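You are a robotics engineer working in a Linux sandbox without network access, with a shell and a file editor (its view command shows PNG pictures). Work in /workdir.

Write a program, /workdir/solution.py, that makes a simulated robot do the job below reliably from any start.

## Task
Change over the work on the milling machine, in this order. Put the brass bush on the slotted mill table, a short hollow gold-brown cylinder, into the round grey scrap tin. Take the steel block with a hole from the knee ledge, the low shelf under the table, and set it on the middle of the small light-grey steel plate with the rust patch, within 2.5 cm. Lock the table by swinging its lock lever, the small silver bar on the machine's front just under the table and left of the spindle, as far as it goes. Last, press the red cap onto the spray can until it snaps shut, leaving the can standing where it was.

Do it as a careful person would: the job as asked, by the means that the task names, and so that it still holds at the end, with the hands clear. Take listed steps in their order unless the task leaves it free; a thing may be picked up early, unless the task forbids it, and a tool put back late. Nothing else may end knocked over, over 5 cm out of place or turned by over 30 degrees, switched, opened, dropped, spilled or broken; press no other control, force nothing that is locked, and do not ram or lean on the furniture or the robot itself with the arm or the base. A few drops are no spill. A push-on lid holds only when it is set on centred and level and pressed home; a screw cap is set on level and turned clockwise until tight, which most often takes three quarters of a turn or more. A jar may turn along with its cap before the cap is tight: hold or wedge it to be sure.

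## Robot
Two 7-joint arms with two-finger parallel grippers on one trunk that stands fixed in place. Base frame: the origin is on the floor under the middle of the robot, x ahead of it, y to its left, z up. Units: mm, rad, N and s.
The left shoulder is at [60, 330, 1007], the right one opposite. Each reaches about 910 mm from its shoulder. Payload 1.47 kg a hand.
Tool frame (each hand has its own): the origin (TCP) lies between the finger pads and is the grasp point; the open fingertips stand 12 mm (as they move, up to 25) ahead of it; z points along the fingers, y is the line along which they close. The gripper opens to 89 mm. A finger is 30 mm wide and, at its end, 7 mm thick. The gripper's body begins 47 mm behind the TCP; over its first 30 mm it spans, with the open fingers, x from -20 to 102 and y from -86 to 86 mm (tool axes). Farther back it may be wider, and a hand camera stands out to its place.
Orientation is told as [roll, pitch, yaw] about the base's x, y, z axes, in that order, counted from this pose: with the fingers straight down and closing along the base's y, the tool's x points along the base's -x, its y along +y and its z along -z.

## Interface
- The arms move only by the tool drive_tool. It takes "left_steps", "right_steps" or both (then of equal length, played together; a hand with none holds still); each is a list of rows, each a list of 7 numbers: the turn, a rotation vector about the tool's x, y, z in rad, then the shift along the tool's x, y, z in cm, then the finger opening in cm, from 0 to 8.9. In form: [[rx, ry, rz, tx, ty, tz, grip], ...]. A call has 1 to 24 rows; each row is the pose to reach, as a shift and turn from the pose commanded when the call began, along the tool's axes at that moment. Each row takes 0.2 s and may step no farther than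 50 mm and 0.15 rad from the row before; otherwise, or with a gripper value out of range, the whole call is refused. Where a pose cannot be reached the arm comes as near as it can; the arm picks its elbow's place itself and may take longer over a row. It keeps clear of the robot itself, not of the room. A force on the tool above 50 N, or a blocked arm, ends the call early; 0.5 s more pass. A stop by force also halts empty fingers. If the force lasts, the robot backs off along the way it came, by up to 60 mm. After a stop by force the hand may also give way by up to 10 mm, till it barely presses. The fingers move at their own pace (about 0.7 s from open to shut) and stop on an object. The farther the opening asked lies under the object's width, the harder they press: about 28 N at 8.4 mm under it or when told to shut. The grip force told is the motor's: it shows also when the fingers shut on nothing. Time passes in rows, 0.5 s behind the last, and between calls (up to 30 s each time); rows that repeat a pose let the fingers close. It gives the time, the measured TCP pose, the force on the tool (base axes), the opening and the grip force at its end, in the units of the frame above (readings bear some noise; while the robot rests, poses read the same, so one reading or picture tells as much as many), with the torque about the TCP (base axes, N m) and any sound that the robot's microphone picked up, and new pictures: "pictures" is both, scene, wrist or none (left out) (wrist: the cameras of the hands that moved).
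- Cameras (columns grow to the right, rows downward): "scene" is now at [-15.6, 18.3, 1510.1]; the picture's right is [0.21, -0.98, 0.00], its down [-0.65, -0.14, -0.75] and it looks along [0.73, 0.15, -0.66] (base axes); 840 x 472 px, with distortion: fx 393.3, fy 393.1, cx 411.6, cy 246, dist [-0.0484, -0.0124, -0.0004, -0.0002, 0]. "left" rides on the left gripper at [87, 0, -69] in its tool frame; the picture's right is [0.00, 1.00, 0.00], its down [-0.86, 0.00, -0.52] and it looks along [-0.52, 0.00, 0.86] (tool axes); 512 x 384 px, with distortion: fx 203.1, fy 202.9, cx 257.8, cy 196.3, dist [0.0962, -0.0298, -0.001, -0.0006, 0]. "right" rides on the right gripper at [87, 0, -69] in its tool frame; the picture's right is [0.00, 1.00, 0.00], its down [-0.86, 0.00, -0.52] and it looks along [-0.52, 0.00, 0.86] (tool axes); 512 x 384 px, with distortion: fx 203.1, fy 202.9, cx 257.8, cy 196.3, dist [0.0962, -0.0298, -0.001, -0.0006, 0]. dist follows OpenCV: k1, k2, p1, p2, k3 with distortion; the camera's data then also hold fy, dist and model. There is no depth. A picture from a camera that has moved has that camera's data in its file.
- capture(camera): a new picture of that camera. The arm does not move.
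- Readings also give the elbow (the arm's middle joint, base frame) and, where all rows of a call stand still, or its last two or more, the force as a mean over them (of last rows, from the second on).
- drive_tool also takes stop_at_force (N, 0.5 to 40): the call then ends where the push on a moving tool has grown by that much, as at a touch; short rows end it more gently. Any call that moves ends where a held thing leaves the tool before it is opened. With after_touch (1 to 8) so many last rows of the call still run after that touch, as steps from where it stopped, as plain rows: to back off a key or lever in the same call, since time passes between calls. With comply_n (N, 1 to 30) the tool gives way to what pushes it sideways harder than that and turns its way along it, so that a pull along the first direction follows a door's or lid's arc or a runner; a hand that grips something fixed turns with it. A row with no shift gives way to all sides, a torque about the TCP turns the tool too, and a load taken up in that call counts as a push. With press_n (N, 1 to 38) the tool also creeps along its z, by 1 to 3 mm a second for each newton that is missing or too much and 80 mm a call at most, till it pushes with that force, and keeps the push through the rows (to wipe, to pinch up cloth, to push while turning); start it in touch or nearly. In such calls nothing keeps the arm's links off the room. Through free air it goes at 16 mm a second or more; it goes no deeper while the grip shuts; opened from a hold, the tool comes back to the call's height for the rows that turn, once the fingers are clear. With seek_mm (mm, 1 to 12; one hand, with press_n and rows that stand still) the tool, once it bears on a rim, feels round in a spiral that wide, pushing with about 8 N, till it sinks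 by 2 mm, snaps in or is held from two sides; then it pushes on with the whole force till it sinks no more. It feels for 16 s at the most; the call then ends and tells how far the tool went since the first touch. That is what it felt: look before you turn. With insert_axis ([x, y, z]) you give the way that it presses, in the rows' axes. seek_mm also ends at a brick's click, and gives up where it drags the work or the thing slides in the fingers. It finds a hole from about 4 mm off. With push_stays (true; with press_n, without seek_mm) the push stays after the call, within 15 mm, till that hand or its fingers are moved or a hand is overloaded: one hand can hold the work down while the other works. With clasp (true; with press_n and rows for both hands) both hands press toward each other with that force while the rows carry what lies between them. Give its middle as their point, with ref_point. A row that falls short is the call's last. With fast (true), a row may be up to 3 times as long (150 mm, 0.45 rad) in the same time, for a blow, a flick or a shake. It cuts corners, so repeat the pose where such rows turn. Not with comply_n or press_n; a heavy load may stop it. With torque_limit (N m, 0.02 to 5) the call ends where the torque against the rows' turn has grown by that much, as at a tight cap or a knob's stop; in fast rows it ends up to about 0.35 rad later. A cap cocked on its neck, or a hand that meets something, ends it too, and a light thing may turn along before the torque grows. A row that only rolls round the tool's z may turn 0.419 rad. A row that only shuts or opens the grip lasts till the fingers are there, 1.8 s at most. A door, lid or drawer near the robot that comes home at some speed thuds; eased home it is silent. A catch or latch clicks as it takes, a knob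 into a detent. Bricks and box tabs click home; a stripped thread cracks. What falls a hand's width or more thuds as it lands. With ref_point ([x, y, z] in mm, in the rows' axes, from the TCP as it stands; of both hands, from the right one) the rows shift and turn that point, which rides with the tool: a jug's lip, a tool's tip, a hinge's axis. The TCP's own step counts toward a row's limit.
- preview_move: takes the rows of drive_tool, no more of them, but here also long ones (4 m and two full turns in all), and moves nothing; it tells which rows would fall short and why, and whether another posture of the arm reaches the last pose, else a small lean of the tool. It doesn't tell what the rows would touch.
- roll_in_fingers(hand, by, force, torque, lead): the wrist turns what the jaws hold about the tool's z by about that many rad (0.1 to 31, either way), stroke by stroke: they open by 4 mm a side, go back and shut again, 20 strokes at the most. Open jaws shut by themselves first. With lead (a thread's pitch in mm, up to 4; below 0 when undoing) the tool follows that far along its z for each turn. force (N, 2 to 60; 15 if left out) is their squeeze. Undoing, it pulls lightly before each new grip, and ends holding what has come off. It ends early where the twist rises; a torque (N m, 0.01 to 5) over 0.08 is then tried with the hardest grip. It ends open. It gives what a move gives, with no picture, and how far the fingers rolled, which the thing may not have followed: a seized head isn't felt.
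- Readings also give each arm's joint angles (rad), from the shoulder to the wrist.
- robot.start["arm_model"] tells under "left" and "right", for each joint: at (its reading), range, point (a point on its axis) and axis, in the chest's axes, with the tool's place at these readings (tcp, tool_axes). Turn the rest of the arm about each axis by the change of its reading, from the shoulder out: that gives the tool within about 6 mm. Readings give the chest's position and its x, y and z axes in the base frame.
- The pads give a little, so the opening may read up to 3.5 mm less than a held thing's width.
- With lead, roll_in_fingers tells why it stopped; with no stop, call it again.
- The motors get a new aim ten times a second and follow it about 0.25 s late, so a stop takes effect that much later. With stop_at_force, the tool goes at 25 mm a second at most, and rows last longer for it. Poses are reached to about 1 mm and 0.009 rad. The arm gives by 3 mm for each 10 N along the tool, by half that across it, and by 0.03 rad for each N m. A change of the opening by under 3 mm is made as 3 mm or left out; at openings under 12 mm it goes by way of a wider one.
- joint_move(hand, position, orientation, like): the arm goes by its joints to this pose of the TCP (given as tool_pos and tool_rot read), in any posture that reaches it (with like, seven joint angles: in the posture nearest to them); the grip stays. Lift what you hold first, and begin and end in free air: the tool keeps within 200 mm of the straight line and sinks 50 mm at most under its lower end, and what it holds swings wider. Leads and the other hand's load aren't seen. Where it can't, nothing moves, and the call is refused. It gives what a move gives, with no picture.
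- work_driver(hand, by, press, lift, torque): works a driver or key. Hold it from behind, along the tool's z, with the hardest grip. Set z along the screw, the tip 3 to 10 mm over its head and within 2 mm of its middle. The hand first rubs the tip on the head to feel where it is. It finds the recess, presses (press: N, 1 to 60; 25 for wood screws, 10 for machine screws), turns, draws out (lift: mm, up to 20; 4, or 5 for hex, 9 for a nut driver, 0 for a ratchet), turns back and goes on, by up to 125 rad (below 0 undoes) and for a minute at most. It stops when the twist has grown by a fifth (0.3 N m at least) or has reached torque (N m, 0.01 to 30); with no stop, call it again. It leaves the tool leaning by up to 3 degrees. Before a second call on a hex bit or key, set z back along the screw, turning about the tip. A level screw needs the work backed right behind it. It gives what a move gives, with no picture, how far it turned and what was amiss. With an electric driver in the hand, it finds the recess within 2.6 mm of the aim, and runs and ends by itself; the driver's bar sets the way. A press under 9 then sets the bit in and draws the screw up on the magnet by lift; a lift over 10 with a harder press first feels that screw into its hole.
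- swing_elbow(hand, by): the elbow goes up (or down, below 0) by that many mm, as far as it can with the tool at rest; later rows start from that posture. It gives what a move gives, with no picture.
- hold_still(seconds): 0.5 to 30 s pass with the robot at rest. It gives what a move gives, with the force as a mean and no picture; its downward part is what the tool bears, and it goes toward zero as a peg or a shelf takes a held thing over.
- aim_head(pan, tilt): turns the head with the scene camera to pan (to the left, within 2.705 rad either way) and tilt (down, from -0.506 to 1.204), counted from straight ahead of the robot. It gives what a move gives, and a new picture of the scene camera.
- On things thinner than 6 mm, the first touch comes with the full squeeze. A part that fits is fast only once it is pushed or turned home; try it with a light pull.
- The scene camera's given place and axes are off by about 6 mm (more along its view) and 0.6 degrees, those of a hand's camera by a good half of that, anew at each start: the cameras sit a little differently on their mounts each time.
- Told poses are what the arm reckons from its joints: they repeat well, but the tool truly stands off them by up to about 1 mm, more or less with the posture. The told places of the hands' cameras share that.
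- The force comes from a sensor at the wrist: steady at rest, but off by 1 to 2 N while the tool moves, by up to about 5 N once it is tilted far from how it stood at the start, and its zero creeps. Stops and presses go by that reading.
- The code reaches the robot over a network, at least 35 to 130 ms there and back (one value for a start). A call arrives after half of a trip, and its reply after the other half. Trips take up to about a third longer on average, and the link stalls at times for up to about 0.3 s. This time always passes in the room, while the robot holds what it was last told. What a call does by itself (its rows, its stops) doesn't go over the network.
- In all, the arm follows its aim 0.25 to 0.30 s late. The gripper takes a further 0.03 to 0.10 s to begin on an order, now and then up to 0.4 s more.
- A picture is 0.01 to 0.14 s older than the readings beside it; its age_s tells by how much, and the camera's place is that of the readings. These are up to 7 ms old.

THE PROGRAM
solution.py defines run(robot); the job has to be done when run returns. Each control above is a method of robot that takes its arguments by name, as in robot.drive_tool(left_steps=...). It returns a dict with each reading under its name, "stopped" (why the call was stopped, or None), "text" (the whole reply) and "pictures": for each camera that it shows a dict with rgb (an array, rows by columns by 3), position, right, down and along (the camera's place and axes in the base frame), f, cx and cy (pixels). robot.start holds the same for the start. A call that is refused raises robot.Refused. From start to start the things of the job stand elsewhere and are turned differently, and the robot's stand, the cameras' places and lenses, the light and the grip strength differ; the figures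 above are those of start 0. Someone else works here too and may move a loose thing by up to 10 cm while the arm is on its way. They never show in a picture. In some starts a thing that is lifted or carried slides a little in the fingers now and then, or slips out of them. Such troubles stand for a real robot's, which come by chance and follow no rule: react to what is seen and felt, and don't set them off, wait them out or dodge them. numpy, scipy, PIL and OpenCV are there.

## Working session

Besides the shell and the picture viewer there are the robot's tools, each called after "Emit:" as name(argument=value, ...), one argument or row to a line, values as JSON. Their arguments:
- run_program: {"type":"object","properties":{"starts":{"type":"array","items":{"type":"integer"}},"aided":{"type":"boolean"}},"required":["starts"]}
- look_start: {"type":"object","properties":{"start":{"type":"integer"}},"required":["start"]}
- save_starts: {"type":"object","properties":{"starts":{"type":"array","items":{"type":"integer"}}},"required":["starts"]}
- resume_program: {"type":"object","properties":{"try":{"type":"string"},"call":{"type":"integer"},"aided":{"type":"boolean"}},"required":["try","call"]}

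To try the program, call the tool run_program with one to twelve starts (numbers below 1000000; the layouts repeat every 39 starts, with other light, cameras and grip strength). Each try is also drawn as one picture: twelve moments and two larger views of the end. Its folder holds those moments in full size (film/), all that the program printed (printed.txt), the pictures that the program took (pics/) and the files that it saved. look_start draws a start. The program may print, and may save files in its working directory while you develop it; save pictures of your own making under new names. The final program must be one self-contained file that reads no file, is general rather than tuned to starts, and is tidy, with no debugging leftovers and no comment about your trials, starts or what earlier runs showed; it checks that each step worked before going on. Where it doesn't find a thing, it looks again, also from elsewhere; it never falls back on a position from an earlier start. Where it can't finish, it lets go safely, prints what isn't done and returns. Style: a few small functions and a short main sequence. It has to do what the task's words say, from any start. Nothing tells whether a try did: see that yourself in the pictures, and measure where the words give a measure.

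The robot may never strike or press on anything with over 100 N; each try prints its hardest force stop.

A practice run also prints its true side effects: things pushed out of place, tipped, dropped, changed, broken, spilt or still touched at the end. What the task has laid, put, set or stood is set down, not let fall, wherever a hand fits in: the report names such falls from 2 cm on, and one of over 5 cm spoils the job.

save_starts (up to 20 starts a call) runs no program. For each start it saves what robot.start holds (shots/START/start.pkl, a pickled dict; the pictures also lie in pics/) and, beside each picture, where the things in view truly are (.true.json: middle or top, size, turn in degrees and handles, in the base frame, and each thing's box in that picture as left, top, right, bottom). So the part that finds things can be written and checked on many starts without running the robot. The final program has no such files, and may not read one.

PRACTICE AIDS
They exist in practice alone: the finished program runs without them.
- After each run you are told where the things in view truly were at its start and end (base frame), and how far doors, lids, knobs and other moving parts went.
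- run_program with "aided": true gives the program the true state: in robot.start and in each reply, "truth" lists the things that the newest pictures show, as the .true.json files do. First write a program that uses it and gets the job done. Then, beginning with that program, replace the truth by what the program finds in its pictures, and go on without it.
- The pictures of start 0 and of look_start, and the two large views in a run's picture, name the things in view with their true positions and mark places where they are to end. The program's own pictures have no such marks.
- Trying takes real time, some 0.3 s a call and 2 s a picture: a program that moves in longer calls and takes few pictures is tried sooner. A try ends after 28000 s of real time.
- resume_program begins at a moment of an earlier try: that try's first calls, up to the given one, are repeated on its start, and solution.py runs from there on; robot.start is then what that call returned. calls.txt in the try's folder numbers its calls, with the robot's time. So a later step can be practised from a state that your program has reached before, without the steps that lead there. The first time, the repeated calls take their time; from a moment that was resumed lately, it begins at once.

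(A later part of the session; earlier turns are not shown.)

Emit:
run_program(
  starts=[466,467,468,469,470,471,472,473,474,475,476,477],
)

```text
start 466: the program ran to its end; ended at 239 s after 141 calls; force stops 0; side effects: none; picture: runs/061_start466/film.png
truly, at the start (base frame, mm): blind bush middle [615.0, 238.0, 978.0], turned -90.0 degrees; scrap tin middle [692.0, 376.0, 970.0], turned -82.0 degrees; half-chamfered steel block middle [442.0, 165.0, 746.0], turned -76.0 degrees; steel plate middle [615.0, 238.0, 948.0], turned -90.0 degrees; table lock lever middle [520.0, 165.0, 815.0], turned to 0.0 degrees (shut 0.0, open 70.0); penetrating oil can middle [698.0, -287.0, 1021.0], turned -97.0 degrees; quill lock lever middle [643.0, -98.0, 1332.0], turned to 0.0 degrees (shut 0.0, open 80.0); quill middle [675.0, 30.0, 1292.0], slid to -0.0 (shut 0.0, open 60.0); spindle middle [675.0, 30.0, 1168.0], turned to 0.0 degrees (shut 0.0, open 360.0); lid middle [555.0, -130.0, 963.0], turned -90.0 degrees
truly, at the end (base frame, mm): blind bush middle [688.0, 379.0, 974.0], turned -76.0 degrees; scrap tin middle [688.0, 378.0, 970.0], turned -83.0 degrees; half-chamfered steel block middle [614.0, 238.0, 974.0], turned -100.0 degrees; steel plate middle [615.0, 238.0, 948.0], turned -90.0 degrees; table lock lever middle [520.0, 172.0, 806.0], turned to 70.0 degrees (shut 0.0, open 70.0); penetrating oil can middle [698.0, -287.0, 1021.0], turned -97.0 degrees; red tray middle [280.0, -920.0, 914.0], turned -91.0 degrees; green tray middle [0.0, -920.0, 914.0], turned -89.0 degrees
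truly, parts that move: table lock lever turns from 0 (shut) to 70 (open) degrees: 0 at the start, 0 to 70 on the way, 70 at the end; quill lock lever turns from 0 (shut) to 80 (open) degrees: 0 at the start, 0 to 0 on the way, 0 at the end; quill slides from 0 (shut) to 60 (open) mm: -0 at the start, -0 to -0 on the way, -0 at the end; spindle turns from 0 (shut) to 360 (open) degrees: 0 at the start, 0 to 0 on the way, 0 at the end; left table handwheel turns from 0 (shut) to 360 (open) degrees: 0 at the start, 0 to 0 on the way, 0 at the end; saddle lock lever turns from 0 (shut) to 70 (open) degrees: 0 at the start, 0 to 0 on the way, 0 at the end; mill table slides from -60 (shut) to 60 (open) mm: 0 at the start, 0 to 0 on the way, 0 at the end; right table handwheel turns from 0 (shut) to 360 (open) degrees: 0 at the start, 0 to 0 on the way, 0 at the end
All done.

start 467: the program ran to its end; ended at 243 s after 141 calls; force stops 0; side effects: none; picture: runs/061_start467/film.png
truly, at the start (base frame, mm): blind bush middle [615.0, 251.0, 978.0], turned -90.0 degrees; scrap tin middle [663.0, 373.0, 970.0], turned -15.0 degrees; half-chamfered steel block middle [442.0, 165.0, 746.0], turned -76.0 degrees; steel plate middle [615.0, 251.0, 948.0], turned -90.0 degrees; table lock lever middle [520.0, 165.0, 815.0], turned to 0.0 degrees (shut 0.0, open 70.0); penetrating oil can middle [664.0, -153.0, 1021.0], turned -154.0 degrees; mains switch middle [508.0, -25.0, 1422.0], turned to 90.0 degrees (shut 0.0, open 90.0); quill lock lever middle [643.0, -98.0, 1332.0], turned to 0.0 degrees (shut 0.0, open 80.0); speed dial middle [508.0, -25.0, 1475.0], turned to 0.0 degrees (shut -50.0, open 50.0); lid middle [555.0, -130.0, 963.0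], turned -90.0 degrees; spindle middle [675.0, 30.0, 1168.0], turned to 0.0 degrees (shut 0.0, open 360.0); quill middle [675.0, 30.0, 1292.0], slid to -0.0 (shut 0.0, open 60.0); saddle lock lever middle [513.0, -172.0, 805.0], turned to 0.0 degrees (shut 0.0, open 70.0); mill table middle [649.0, 54.0, 911.0], slid to 0.0 (shut -60.0, open 60.0); flat file middle [681.0, -376.0, 947.0], turned -94.0 degrees
truly, at the end (base frame, mm): blind bush middle [659.0, 371.0, 974.0], turned -77.0 degrees; scrap tin middle [661.0, 371.0, 970.0], turned -15.0 degrees; half-chamfered steel block middle [616.0, 251.0, 974.0], turned -98.0 degrees; steel plate middle [615.0, 251.0, 948.0], turned -90.0 degrees; table lock lever middle [520.0, 172.0, 806.0], turned to 70.0 degrees (shut 0.0, open 70.0); penetrating oil can middle [663.0, -155.0, 1021.0], turned -154.0 degrees; red tray middle [280.0, -920.0, 914.0], turned -91.0 degrees; raw steel block middle [323.0, -920.0, 922.0], turned -86.0 degrees; green tray middle [0.0, -920.0, 914.0], turned -89.0 degrees; raw steel block middle [323.0, -1000.0, 922.0], turned -83.0 degrees
truly, parts that move: table lock lever turns from 0 (shut) to 70 (open) degrees: 0 at the start, 0 to 70 on the way, 70 at the end; mains switch turns from 0 (shut) to 90 (open) degrees: 90 at the start, 90 to 90 on the way, 90 at the end; quill lock lever turns from 0 (shut) to 80 (open) degrees: 0 at the start, 0 to 0 on the way, 0 at the end; speed dial turns from -50 (shut) to 50 (open) degrees: 0 at the start, 0 to 0 on the way, 0 at the end; spindle turns from 0 (shut) to 360 (open) degrees: 0 at the start, 0 to 0 on the way, 0 at the end; quill slides from 0 (shut) to 60 (open) mm: -0 at the start, -0 to -0 on the way, -0 at the end; saddle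 lock lever turns from 0 (shut) to 70 (open) degrees: 0 at the start, 0 to 0 on the way, 0 at the end; mill table slides from -60 (shut) to 60 (open) mm: 0 at the start, 0 to 0 on the way, 0 at the end
All done.

start 468: the program ran to its end; ended at 250 s after 139 calls; force stops 0; side effects: none; picture: runs/061_start468/film.png
truly, at the start (base frame, mm): blind bush middle [665.0, 235.0, 978.0], turned -90.0 degrees; scrap tin middle [684.0, 383.0, 970.0], turned -37.0 degrees; half-chamfered steel block middle [509.0, 170.0, 746.0], turned -115.0 degrees; steel plate middle [665.0, 235.0, 948.0], turned -90.0 degrees; table lock lever middle [570.0, 165.0, 815.0], turned to 0.0 degrees (shut 0.0, open 70.0); penetrating oil can middle [745.0, -270.0, 1021.0], turned -165.0 degrees; lid middle [605.0, -130.0, 963.0], turned -90.0 degrees; quill middle [725.0, 30.0, 1292.0], slid to -0.0 (shut 0.0, open 60.0); spindle middle [725.0, 30.0, 1168.0], turned to 0.0 degrees (shut 0.0, open 360.0)
truly, at the end (base frame, mm): blind bush middle [684.0, 386.0, 974.0], turned -76.0 degrees; scrap tin middle [683.0, 384.0, 970.0], turned -37.0 degrees; half-chamfered steel block middle [665.0, 235.0, 974.0], turned -99.0 degrees; steel plate middle [665.0, 235.0, 948.0], turned -90.0 degrees; table lock lever middle [570.0, 172.0, 806.0], turned to 70.0 degrees (shut 0.0, open 70.0); penetrating oil can middle [745.0, -270.0, 1021.0], turned -165.0 degrees; raw steel block middle [373.0, -840.0, 922.0], turned -89.0 degrees; green tray middle [50.0, -920.0, 914.0], turned -89.0 degrees; red tray middle [330.0, -920.0, 914.0], turned -91.0 degrees
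truly, parts that move: table lock lever turns from 0 (shut) to 70 (open) degrees: 0 at the start, 0 to 70 on the way, 70 at the end; quill slides from 0 (shut) to 60 (open) mm: -0 at the start, -0 to -0 on the way, -0 at the end; spindle turns from 0 (shut) to 360 (open) degrees: 0 at the start, 0 to 0 on the way, 0 at the end; saddle lock lever turns from 0 (shut) to 70 (open) degrees: 0 at the start, 0 to 0 on the way, 0 at the end; mill table slides from -60 (shut) to 60 (open) mm: 0 at the start, 0 to 0 on the way, 0 at the end; right table handwheel turns from 0 (shut) to 360 (open) degrees: 0 at the start, 0 to 0 on the way, 0 at the end; left table handwheel turns from 0 (shut) to 360 (open) degrees: 0 at the start, 0 to 0 on the way, 0 at the end; saddle slides from -20 (shut) to 40 (open) mm: 0 at the start, 0 to 0 on the way, 0 at the end
All done.

start 469: the program ran to its end; ended at 270 s after 155 calls; force stops 0; side effects: none; picture: runs/061_start469/film.png
truly, at the start (base frame, mm): blind bush middle [665.0, 233.0, 978.0], turned -90.0 degrees; scrap tin middle [589.0, 386.0, 970.0], turned -102.0 degrees; half-chamfered steel block middle [519.0, 174.0, 746.0], turned -45.0 degrees; steel plate middle [665.0, 233.0, 948.0], turned -90.0 degrees; table lock lever middle [570.0, 165.0, 815.0], turned to 0.0 degrees (shut 0.0, open 70.0); penetrating oil can middle [746.0, -201.0, 1021.0], turned 77.0 degrees; quill lock lever middle [693.0, -98.0, 1332.0], turned to 0.0 degrees (shut 0.0, open 80.0); lid middle [605.0, -130.0, 963.0], turned -90.0 degrees; quill middle [725.0, 30.0, 1292.0], slid to -0.0 (shut 0.0, open 60.0); spindle middle [725.0, 30.0, 1168.0], turned to 0.0 degrees (shut 0.0, open 360.0)
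truly, at the end (base frame, mm): blind bush middle [588.0, 387.0, 974.0], turned -75.0 degrees; scrap tin middle [587.0, 386.0, 970.0], turned -102.0 degrees; half-chamfered steel block middle [665.0, 233.0, 974.0], turned -47.0 degrees; steel plate middle [665.0, 233.0, 948.0], turned -90.0 degrees; table lock lever middle [570.0, 172.0, 806.0], turned to 70.0 degrees (shut 0.0, open 70.0); penetrating oil can middle [744.0, -201.0, 1021.0], turned 77.0 degrees; green tray middle [50.0, -920.0, 914.0], turned -89.0 degrees
truly, parts that move: table lock lever turns from 0 (shut) to 70 (open) degrees: 0 at the start, 0 to 70 on the way, 70 at the end; quill lock lever turns from 0 (shut) to 80 (open) degrees: 0 at the start, 0 to 0 on the way, 0 at the end; quill slides from 0 (shut) to 60 (open) mm: -0 at the start, -0 to -0 on the way, -0 at the end; spindle turns from 0 (shut) to 360 (open) degrees: 0 at the start, 0 to 0 on the way, 0 at the end; saddle lock lever turns from 0 (shut) to 70 (open) degrees: 0 at the start, 0 to 0 on the way, 0 at the end; mill table slides from -60 (shut) to 60 (open) mm: 0 at the start, 0 to 0 on the way, 0 at the end; right table handwheel turns from 0 (shut) to 360 (open) degrees: 0 at the start, 0 to 0 on the way, 0 at the end; left table handwheel turns from 0 (shut) to 360 (open) degrees: 0 at the start, 0 to 0 on the way, 0 at the end
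All done.

start 470: the program ran to its end; ended at 248 s after 144 calls; force stops 0; side effects: none; picture: runs/061_start470/film.png
truly, at the start (base frame, mm): blind bush middle [665.0, 253.0, 978.0], turned -90.0 degrees; scrap tin middle [714.0, 394.0, 970.0], turned -170.0 degrees; half-chamfered steel block middle [492.0, 165.0, 746.0], turned -76.0 degrees; steel plate middle [665.0, 253.0, 948.0], turned -90.0 degrees; table lock lever middle [570.0, 165.0, 815.0], turned to 0.0 degrees (shut 0.0, open 70.0); penetrating oil can middle [642.0, -286.0, 1021.0], turned -100.0 degrees; mains switch middle [558.0, -25.0, 1422.0], turned to 90.0 degrees (shut 0.0, open 90.0); speed dial middle [558.0, -25.0, 1475.0], turned to 0.0 degrees (shut -50.0, open 50.0); lid middle [605.0, -130.0, 963.0], turned -90.0 degrees; quill middle [725.0, 30.0, 1292.0], slid to -0.0 (shut 0.0, open 60.0); spindle middle [725.0, 30.0, 1168.0], turned to 0.0 degrees (shut 0.0, open 360.0)
truly, at the end (base frame, mm): blind bush middle [715.0, 396.0, 974.0], turned -77.0 degrees; scrap tin middle [713.0, 395.0, 970.0], turned -171.0 degrees; half-chamfered steel block middle [664.0, 253.0, 974.0], turned -98.0 degrees; steel plate middle [665.0, 253.0, 948.0], turned -90.0 degrees; table lock lever middle [570.0, 172.0, 806.0], turned to 70.0 degrees (shut 0.0, open 70.0); penetrating oil can middle [641.0, -286.0, 1021.0], turned -99.0 degrees; raw steel block middle [373.0, -840.0, 922.0], turned -89.0 degrees; green tray middle [50.0, -920.0, 914.0], turned -89.0 degrees; red tray middle [330.0, -920.0, 914.0], turned -91.0 degrees; raw steel block middle [373.0, -920.0, 922.0], turned -86.0 degrees; raw steel block middle [373.0, -1000.0, 922.0],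 turned -83.0 degrees
truly, parts that move: table lock lever turns from 0 (shut) to 70 (open) degrees: 0 at the start, 0 to 70 on the way, 70 at the end; mains switch turns from 0 (shut) to 90 (open) degrees: 90 at the start, 90 to 90 on the way, 90 at the end; speed dial turns from -50 (shut) to 50 (open) degrees: 0 at the start, 0 to 0 on the way, 0 at the end; quill slides from 0 (shut) to 60 (open) mm: -0 at the start, -0 to -0 on the way, -0 at the end; spindle turns from 0 (shut) to 360 (open) degrees: 0 at the start, 0 to 0 on the way, 0 at the end; saddle lock lever turns from 0 (shut) to 70 (open) degrees: 0 at the start, 0 to 0 on the way, 0 at the end; mill table slides from -60 (shut) to 60 (open) mm: 0 at the start, 0 to 0 on the way, 0 at the end; right table handwheel turns from 0 (shut) to 360 (open) degrees: 0 at the start, 0 to 0 on the way, 0 at the end
All done.

start 471: the program ran to its end; ended at 288 s after 155 calls; force stops 0; side effects: none; picture: runs/061_start471/film.png
truly, at the start (base frame, mm): blind bush middle [615.0, 296.0, 978.0], turned -90.0 degrees; scrap tin middle [595.0, 444.0, 970.0], turned -90.0 degrees; half-chamfered steel block middle [476.0, 221.0, 746.0], turned 58.0 degrees; steel plate middle [615.0, 296.0, 948.0], turned -90.0 degrees; table lock lever middle [520.0, 215.0, 815.0], turned to 0.0 degrees (shut 0.0, open 70.0); penetrating oil can middle [661.0, -236.0, 1021.0], turned -113.0 degrees; quill lock lever middle [643.0, -48.0, 1332.0], turned to 0.0 degrees (shut 0.0, open 80.0); lid middle [555.0, -80.0, 963.0], turned -90.0 degrees; spindle middle [675.0, 80.0, 1168.0], turned to 0.0 degrees (shut 0.0, open 360.0); quill middle [675.0, 80.0, 1292.0], slid to -0.0 (shut 0.0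, open 60.0); mill table middle [649.0, 104.0, 911.0], slid to 0.0 (shut -60.0, open 60.0); saddle lock lever middle [513.0, -122.0, 805.0], turned to 0.0 degrees (shut 0.0, open 70.0); flat file middle [681.0, -326.0, 947.0], turned -94.0 degrees
truly, at the end (base frame, mm): blind bush middle [596.0, 446.0, 974.0], turned -74.0 degrees; scrap tin middle [594.0, 445.0, 970.0], turned -90.0 degrees; half-chamfered steel block middle [615.0, 296.0, 974.0], turned 49.0 degrees; steel plate middle [615.0, 296.0, 948.0], turned -90.0 degrees; table lock lever middle [520.0, 222.0, 806.0], turned to 70.0 degrees (shut 0.0, open 70.0); penetrating oil can middle [661.0, -238.0, 1021.0], turned -113.0 degrees; raw steel block middle [235.0, -790.0, 922.0], turned -98.0 degrees; red tray middle [280.0, -870.0, 914.0], turned -91.0 degrees; green tray middle [0.0, -870.0, 914.0], turned -89.0 degrees; plug gauge middle [-176.0, -799.0, 908.0], turned -75.0 degrees
truly, parts that move: table lock lever turns from 0 (shut) to 70 (open) degrees: 0 at the start, 0 to 70 on the way, 70 at the end; quill lock lever turns from 0 (shut) to 80 (open) degrees: 0 at the start, 0 to 0 on the way, 0 at the end; spindle turns from 0 (shut) to 360 (open) degrees: 0 at the start, 0 to 0 on the way, 0 at the end; quill slides from 0 (shut) to 60 (open) mm: -0 at the start, -0 to -0 on the way, -0 at the end; mill table slides from -60 (shut) to 60 (open) mm: 0 at the start, 0 to 0 on the way, 0 at the end; saddle lock lever turns from 0 (shut) to 70 (open) degrees: 0 at the start, 0 to 0 on the way, 0 at the end; left table handwheel turns from 0 (shut) to 360 (open) degrees: 0 at the start, 0 to 0 on the way, 0 at the end; right table handwheel turns from 0 (shut) to 360 (open) degrees: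 0 at the start, 0 to 0 on the way, 0 at the end
All done.

start 472: the program ran to its end; ended at 255 s after 143 calls; force stops 0; side effects: none; picture: runs/061_start472/film.png
truly, at the start (base frame, mm): blind bush middle [715.0, 247.0, 978.0], turned -90.0 degrees; scrap tin middle [795.0, 377.0, 970.0], turned 18.0 degrees; half-chamfered steel block middle [542.0, 165.0, 746.0], turned -76.0 degrees; steel plate middle [715.0, 247.0, 948.0], turned -90.0 degrees; table lock lever middle [620.0, 165.0, 815.0], turned to 0.0 degrees (shut 0.0, open 70.0); penetrating oil can middle [666.0, -289.0, 1021.0], turned -159.0 degrees; mains switch middle [608.0, -25.0, 1422.0], turned to 90.0 degrees (shut 0.0, open 90.0); speed dial middle [608.0, -25.0, 1475.0], turned to 0.0 degrees (shut -50.0, open 50.0); quill lock lever middle [743.0, -98.0, 1332.0], turned to 0.0 degrees (shut 0.0, open 80.0)
truly, at the end (base frame, mm): blind bush middle [792.0, 381.0, 974.0], turned -73.0 degrees; scrap tin middle [793.0, 380.0, 970.0], turned 17.0 degrees; half-chamfered steel block middle [714.0, 247.0, 974.0], turned -98.0 degrees; steel plate middle [715.0, 247.0, 948.0], turned -90.0 degrees; table lock lever middle [620.0, 172.0, 806.0], turned to 70.0 degrees (shut 0.0, open 70.0); penetrating oil can middle [664.0, -290.0, 1021.0], turned -157.0 degrees; green tray middle [100.0, -920.0, 914.0], turned -89.0 degrees; raw steel block middle [423.0, -840.0, 922.0], turned -89.0 degrees; plug gauge middle [-76.0, -849.0, 908.0], turned -75.0 degrees; red tray middle [380.0, -920.0, 914.0], turned -91.0 degrees; raw steel block middle [423.0, -920.0, 922.0], turned -86.0 degrees
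truly, parts that move: table lock lever turns from 0 (shut) to 70 (open) degrees: 0 at the start, 0 to 70 on the way, 70 at the end; mains switch turns from 0 (shut) to 90 (open) degrees: 90 at the start, 90 to 90 on the way, 90 at the end; speed dial turns from -50 (shut) to 50 (open) degrees: 0 at the start, 0 to 0 on the way, 0 at the end; quill lock lever turns from 0 (shut) to 80 (open) degrees: 0 at the start, 0 to 0 on the way, 0 at the end; quill slides from 0 (shut) to 60 (open) mm: -0 at the start, -0 to -0 on the way, -0 at the end; spindle turns from 0 (shut) to 360 (open) degrees: 0 at the start, 0 to 0 on the way, 0 at the end; saddle lock lever turns from 0 (shut) to 70 (open) degrees: 0 at the start, 0 to 0 on the way, 0 at the end; mill table slides from -60 (shut) to 60 (open) mm: 0 at the start, 0 to 0 on the way, 0 at the end
All done.

start 473: the program ran to its end; ended at 264 s after 148 calls; force stops 0; side effects: none; picture: runs/061_start473/film.png
truly, at the start (base frame, mm): blind bush middle [715.0, 176.0, 978.0], turned -90.0 degrees; scrap tin middle [759.0, 377.0, 970.0], turned 163.0 degrees; half-chamfered steel block middle [586.0, 174.0, 747.0], turned -38.0 degrees; steel plate middle [715.0, 176.0, 948.0], turned -90.0 degrees; table lock lever middle [620.0, 165.0, 815.0], turned to 0.0 degrees (shut 0.0, open 70.0); penetrating oil can middle [665.0, -257.0, 1021.0], turned -63.0 degrees; mains switch middle [608.0, -25.0, 1422.0], turned to 90.0 degrees (shut 0.0, open 90.0); speed dial middle [608.0, -25.0, 1475.0], turned to 0.0 degrees (shut -50.0, open 50.0); quill lock lever middle [743.0, -98.0, 1332.0], turned to 0.0 degrees (shut 0.0, open 80.0)
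truly, at the end (base frame, mm): blind bush middle [759.0, 378.0, 974.0], turned -73.0 degrees; scrap tin middle [758.0, 377.0, 970.0], turned 163.0 degrees; half-chamfered steel block middle [716.0, 176.0, 974.0], turned -14.0 degrees; steel plate middle [715.0, 176.0, 948.0], turned -90.0 degrees; table lock lever middle [620.0, 172.0, 806.0], turned to 70.0 degrees (shut 0.0, open 70.0); penetrating oil can middle [664.0, -257.0, 1021.0], turned -63.0 degrees; raw steel block middle [335.0, -840.0, 922.0], turned -98.0 degrees; green tray middle [100.0, -920.0, 914.0], turned -89.0 degrees; raw steel block middle [423.0, -840.0, 922.0], turned -89.0 degrees; plug gauge middle [-76.0, -849.0, 908.0], turned -75.0 degrees; red tray middle [380.0, -920.0, 914.0], turned -91.0 degrees; raw steel block middle [423.0, -920.0, 922.0], turned -86.0 degrees
truly, parts that move: table lock lever turns from 0 (shut) to 70 (open) degrees: 0 at the start, 0 to 70 on the way, 70 at the end; mains switch turns from 0 (shut) to 90 (open) degrees: 90 at the start, 90 to 90 on the way, 90 at the end; speed dial turns from -50 (shut) to 50 (open) degrees: 0 at the start, 0 to 0 on the way, 0 at the end; quill lock lever turns from 0 (shut) to 80 (open) degrees: 0 at the start, 0 to 0 on the way, 0 at the end; quill slides from 0 (shut) to 60 (open) mm: -0 at the start, -0 to -0 on the way, -0 at the end; spindle turns from 0 (shut) to 360 (open) degrees: 0 at the start, 0 to 0 on the way, 0 at the end; saddle lock lever turns from 0 (shut) to 70 (open) degrees: 0 at the start, 0 to 0 on the way, 0 at the end; mill table slides from -60 (shut) to 60 (open) mm: 0 at the start, 0 to 0 on the way, 0 at the end
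All done.

start 474: the program ran to its end; ended at 249 s after 142 calls; force stops 0; side effects: none; picture: runs/061_start474/film.png
truly, at the start (base frame, mm): blind bush middle [715.0, 246.0, 978.0], turned -90.0 degrees; scrap tin middle [735.0, 395.0, 970.0], turned -180.0 degrees; half-chamfered steel block middle [584.0, 166.0, 747.0], turned -88.0 degrees; steel plate middle [715.0, 246.0, 948.0], turned -90.0 degrees; table lock lever middle [620.0, 165.0, 815.0], turned to 0.0 degrees (shut 0.0, open 70.0); penetrating oil can middle [759.0, -216.0, 1021.0], turned 97.0 degrees; mains switch middle [608.0, -25.0, 1422.0], turned to 90.0 degrees (shut 0.0, open 90.0); lid middle [655.0, -130.0, 963.0], turned -90.0 degrees
truly, at the end (base frame, mm): blind bush middle [734.0, 397.0, 974.0], turned -77.0 degrees; scrap tin middle [734.0, 396.0, 970.0], turned -180.0 degrees; half-chamfered steel block middle [715.0, 246.0, 974.0], turned -98.0 degrees; steel plate middle [715.0, 246.0, 948.0], turned -90.0 degrees; table lock lever middle [620.0, 172.0, 806.0], turned to 70.0 degrees (shut 0.0, open 70.0); penetrating oil can middle [758.0, -215.0, 1021.0], turned 97.0 degrees; green tray middle [100.0, -920.0, 914.0], turned -89.0 degrees; raw steel block middle [423.0, -840.0, 922.0], turned -89.0 degrees; plug gauge middle [-76.0, -849.0, 908.0], turned -75.0 degrees; red tray middle [380.0, -920.0, 914.0], turned -91.0 degrees; raw steel block middle [423.0, -920.0, 922.0], turned -86.0 degrees
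truly, parts that move: table lock lever turns from 0 (shut) to 70 (open) degrees: 0 at the start, 0 to 70 on the way, 70 at the end; mains switch turns from 0 (shut) to 90 (open) degrees: 90 at the start, 90 to 90 on the way, 90 at the end; spindle turns from 0 (shut) to 360 (open) degrees: 0 at the start, 0 to 0 on the way, 0 at the end; quill slides from 0 (shut) to 60 (open) mm: -0 at the start, -0 to -0 on the way, -0 at the end; saddle lock lever turns from 0 (shut) to 70 (open) degrees: 0 at the start, 0 to 0 on the way, 0 at the end; mill table slides from -60 (shut) to 60 (open) mm: 0 at the start, 0 to 0 on the way, 0 at the end; right table handwheel turns from 0 (shut) to 360 (open) degrees: 0 at the start, 0 to 0 on the way, 0 at the end; left table handwheel turns from 0 (shut) to 360 (open) degrees: 0 at the start, 0 to 0 on the way, 0 at the end
All done.

start 475: the program ran to its end; ended at 294 s after 166 calls; force stops 0; side effects: none; picture: runs/061_start475/film.png
truly, at the start (base frame, mm): blind bush middle [608.0, -311.0, 978.0], turned -135.0 degrees; scrap tin middle [733.0, -246.0, 970.0], turned -157.0 degrees; half-chamfered steel block middle [498.0, -260.0, 746.0], turned 143.0 degrees; steel plate middle [608.0, -311.0, 948.0], turned -135.0 degrees; table lock lever middle [555.0, -322.0, 815.0], turned to 0.0 degrees (shut 0.0, open 70.0); penetrating oil can middle [367.0, -755.0, 1021.0], turned 83.0 degrees; quill lock lever middle [456.0, -595.0, 1332.0], turned to 0.0 degrees (shut 0.0, open 80.0)
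truly, at the end (base frame, mm): blind bush middle [734.0, -248.0, 974.0], turned -130.0 degrees; scrap tin middle [733.0, -247.0, 970.0], turned -158.0 degrees; half-chamfered steel block middle [607.0, -312.0, 974.0], turned 131.0 degrees; steel plate middle [608.0, -311.0, 948.0], turned -135.0 degrees; table lock lever middle [560.0, -317.0, 806.0], turned to 70.0 degrees (shut 0.0, open 70.0); penetrating oil can middle [367.0, -755.0, 1021.0], turned 83.0 degrees; raw steel block middle [-295.0, -893.0, 922.0], turned -134.0 degrees; flat file middle [287.0, -818.0, 947.0], turned -139.0 degrees; right table handwheel middle [172.0, -858.0, 858.0], turned to 0.0 degrees (shut 0.0, open 360.0)
truly, parts that move: table lock lever turns from 0 (shut) to 70 (open) degrees: 0 at the start, 0 to 70 on the way, 70 at the end; quill lock lever turns from 0 (shut) to 80 (open) degrees: 0 at the start, 0 to 0 on the way, 0 at the end; spindle turns from 0 (shut) to 360 (open) degrees: 0 at the start, 0 to 0 on the way, 0 at the end; saddle lock lever turns from 0 (shut) to 70 (open) degrees: 0 at the start, 0 to 0 on the way, 0 at the end; feed lever turns from 0 (shut) to 66 (open) degrees: -0 at the start, -0 to -0 on the way, -0 at the end; mill table slides from -60 (shut) to 60 (open) mm: 0 at the start, 0 to 0 on the way, 0 at the end; right table handwheel turns from 0 (shut) to 360 (open) degrees: 0 at the start, 0 to 0 on the way, 0 at the end; orange air gun trigger turns from 0 (shut) to 14 (open) degrees: -0 at the start, -0 to -0 on the way, -0 at the end
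All done.

start 476: the program ran to its end; ended at 265 s after 151 calls; force stops 0; side effects: none; picture: runs/061_start476/film.png
truly, at the start (base frame, mm): blind bush middle [665.0, 184.0, 978.0], turned -90.0 degrees; scrap tin middle [589.0, 367.0, 970.0], turned 171.0 degrees; half-chamfered steel block middle [492.0, 165.0, 746.0], turned -76.0 degrees; steel plate middle [665.0, 184.0, 948.0], turned -90.0 degrees; table lock lever middle [570.0, 165.0, 815.0], turned to 0.0 degrees (shut 0.0, open 70.0); penetrating oil can middle [637.0, -278.0, 1021.0], turned 108.0 degrees; lid middle [605.0, -130.0, 963.0], turned -90.0 degrees; quill lock lever middle [693.0, -98.0, 1332.0], turned to 0.0 degrees (shut 0.0, open 80.0); spindle middle [725.0, 30.0, 1168.0], turned to 0.0 degrees (shut 0.0, open 360.0); quill middle [725.0, 30.0, 1292.0], slid to -0.0 (shut 0.0, open 60.0)
truly, at the end (base frame, mm): blind bush middle [585.0, 364.0, 974.0], turned -72.0 degrees; scrap tin middle [586.0, 365.0, 970.0], turned 171.0 degrees; half-chamfered steel block middle [661.0, 183.0, 974.0], turned -103.0 degrees; steel plate middle [665.0, 184.0, 948.0], turned -90.0 degrees; table lock lever middle [570.0, 172.0, 806.0], turned to 70.0 degrees (shut 0.0, open 70.0); penetrating oil can middle [637.0, -278.0, 1021.0], turned 108.0 degrees; green tray middle [50.0, -920.0, 914.0], turned -89.0 degrees
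truly, parts that move: table lock lever turns from 0 (shut) to 70 (open) degrees: 0 at the start, 0 to 70 on the way, 70 at the end; quill lock lever turns from 0 (shut) to 80 (open) degrees: 0 at the start, 0 to 0 on the way, 0 at the end; spindle turns from 0 (shut) to 360 (open) degrees: 0 at the start, 0 to 0 on the way, 0 at the end; quill slides from 0 (shut) to 60 (open) mm: -0 at the start, -0 to -0 on the way, -0 at the end; saddle lock lever turns from 0 (shut) to 70 (open) degrees: 0 at the start, 0 to 0 on the way, 0 at the end; mill table slides from -60 (shut) to 60 (open) mm: 0 at the start, 0 to 0 on the way, 0 at the end; right table handwheel turns from 0 (shut) to 360 (open) degrees: 0 at the start, 0 to 0 on the way, 0 at the end; left table handwheel turns from 0 (shut) to 360 (open) degrees: 0 at the start, 0 to 0 on the way, 0 at the end
set_block: the left hand did not get through (stopped in row 8 (left hand): the held thing left the tool; the commanded pose is now the measured one)
All done.

start 477: the program ran to its end; ended at 356 s after 191 calls; force stops 0; side effects: none; picture: runs/061_start477/film.png
truly, at the start (base frame, mm): blind bush middle [665.0, 279.0, 978.0], turned -90.0 degrees; scrap tin middle [650.0, 446.0, 970.0], turned 178.0 degrees; half-chamfered steel block middle [515.0, 223.0, 746.0], turned 92.0 degrees; steel plate middle [665.0, 279.0, 948.0], turned -90.0 degrees; table lock lever middle [570.0, 215.0, 815.0], turned to 0.0 degrees (shut 0.0, open 70.0); penetrating oil can middle [766.0, -192.0, 1021.0], turned -163.0 degrees; mains switch middle [558.0, 25.0, 1422.0], turned to 90.0 degrees (shut 0.0, open 90.0); quill lock lever middle [693.0, -48.0, 1332.0], turned to 0.0 degrees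 (shut 0.0, open 80.0); lid middle [605.0, -80.0, 963.0], turned -90.0 degrees; spindle middle [725.0, 80.0, 1168.0], turned to 0.0 degrees (shut 0.0, open 360.0); quill middle [725.0, 80.0, 1292.0], slid to -0.0 (shut 0.0, open 60.0); mill table middle [699.0, 104.0, 911.0], slid to 0.0 (shut -60.0, open 60.0); flat file middle [731.0, -326.0, 947.0], turned -94.0 degrees; saddle lock lever middle [563.0, -122.0, 805.0], turned to 0.0 degrees (shut 0.0, open 70.0)
truly, at the end (base frame, mm): blind bush middle [652.0, 449.0, 974.0], turned -69.0 degrees; scrap tin middle [650.0, 448.0, 970.0], turned 178.0 degrees; half-chamfered steel block middle [666.0, 280.0, 974.0], turned 135.0 degrees; steel plate middle [665.0, 279.0, 948.0], turned -90.0 degrees; table lock lever middle [570.0, 222.0, 806.0], turned to 70.0 degrees (shut 0.0, open 70.0); penetrating oil can middle [766.0, -192.0, 1021.0], turned -163.0 degrees; green tray middle [50.0, -870.0, 914.0], turned -89.0 degrees; red tray middle [330.0, -870.0, 914.0], turned -91.0 degrees; plug gauge middle [-126.0, -799.0, 908.0], turned -75.0 degrees
truly, parts that move: table lock lever turns from 0 (shut) to 70 (open) degrees: 0 at the start, 0 to 70 on the way, 70 at the end; mains switch turns from 0 (shut) to 90 (open) degrees: 90 at the start, 90 to 90 on the way, 90 at the end; quill lock lever turns from 0 (shut) to 80 (open) degrees: 0 at the start, 0 to 0 on the way, 0 at the end; spindle turns from 0 (shut) to 360 (open) degrees: 0 at the start, 0 to 0 on the way, 0 at the end; quill slides from 0 (shut) to 60 (open) mm: -0 at the start, -0 to -0 on the way, -0 at the end; mill table slides from -60 (shut) to 60 (open) mm: 0 at the start, 0 to 0 on the way, 0 at the end; saddle lock lever turns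 from 0 (shut) to 70 (open) degrees: 0 at the start, 0 to 0 on the way, 0 at the end; right table handwheel turns from 0 (shut) to 360 (open) degrees: 0 at the start, 0 to 0 on the way, 0 at the end
scrap_bush: the left hand did not get through (stopped in row 5 (left hand): the held thing left the tool; the commanded pose is now the measured one)
scrap_bush: the left hand did not get through (stopped in row 3 (left hand): the held thing left the tool; the commanded pose is now the measured one)
All done.
```

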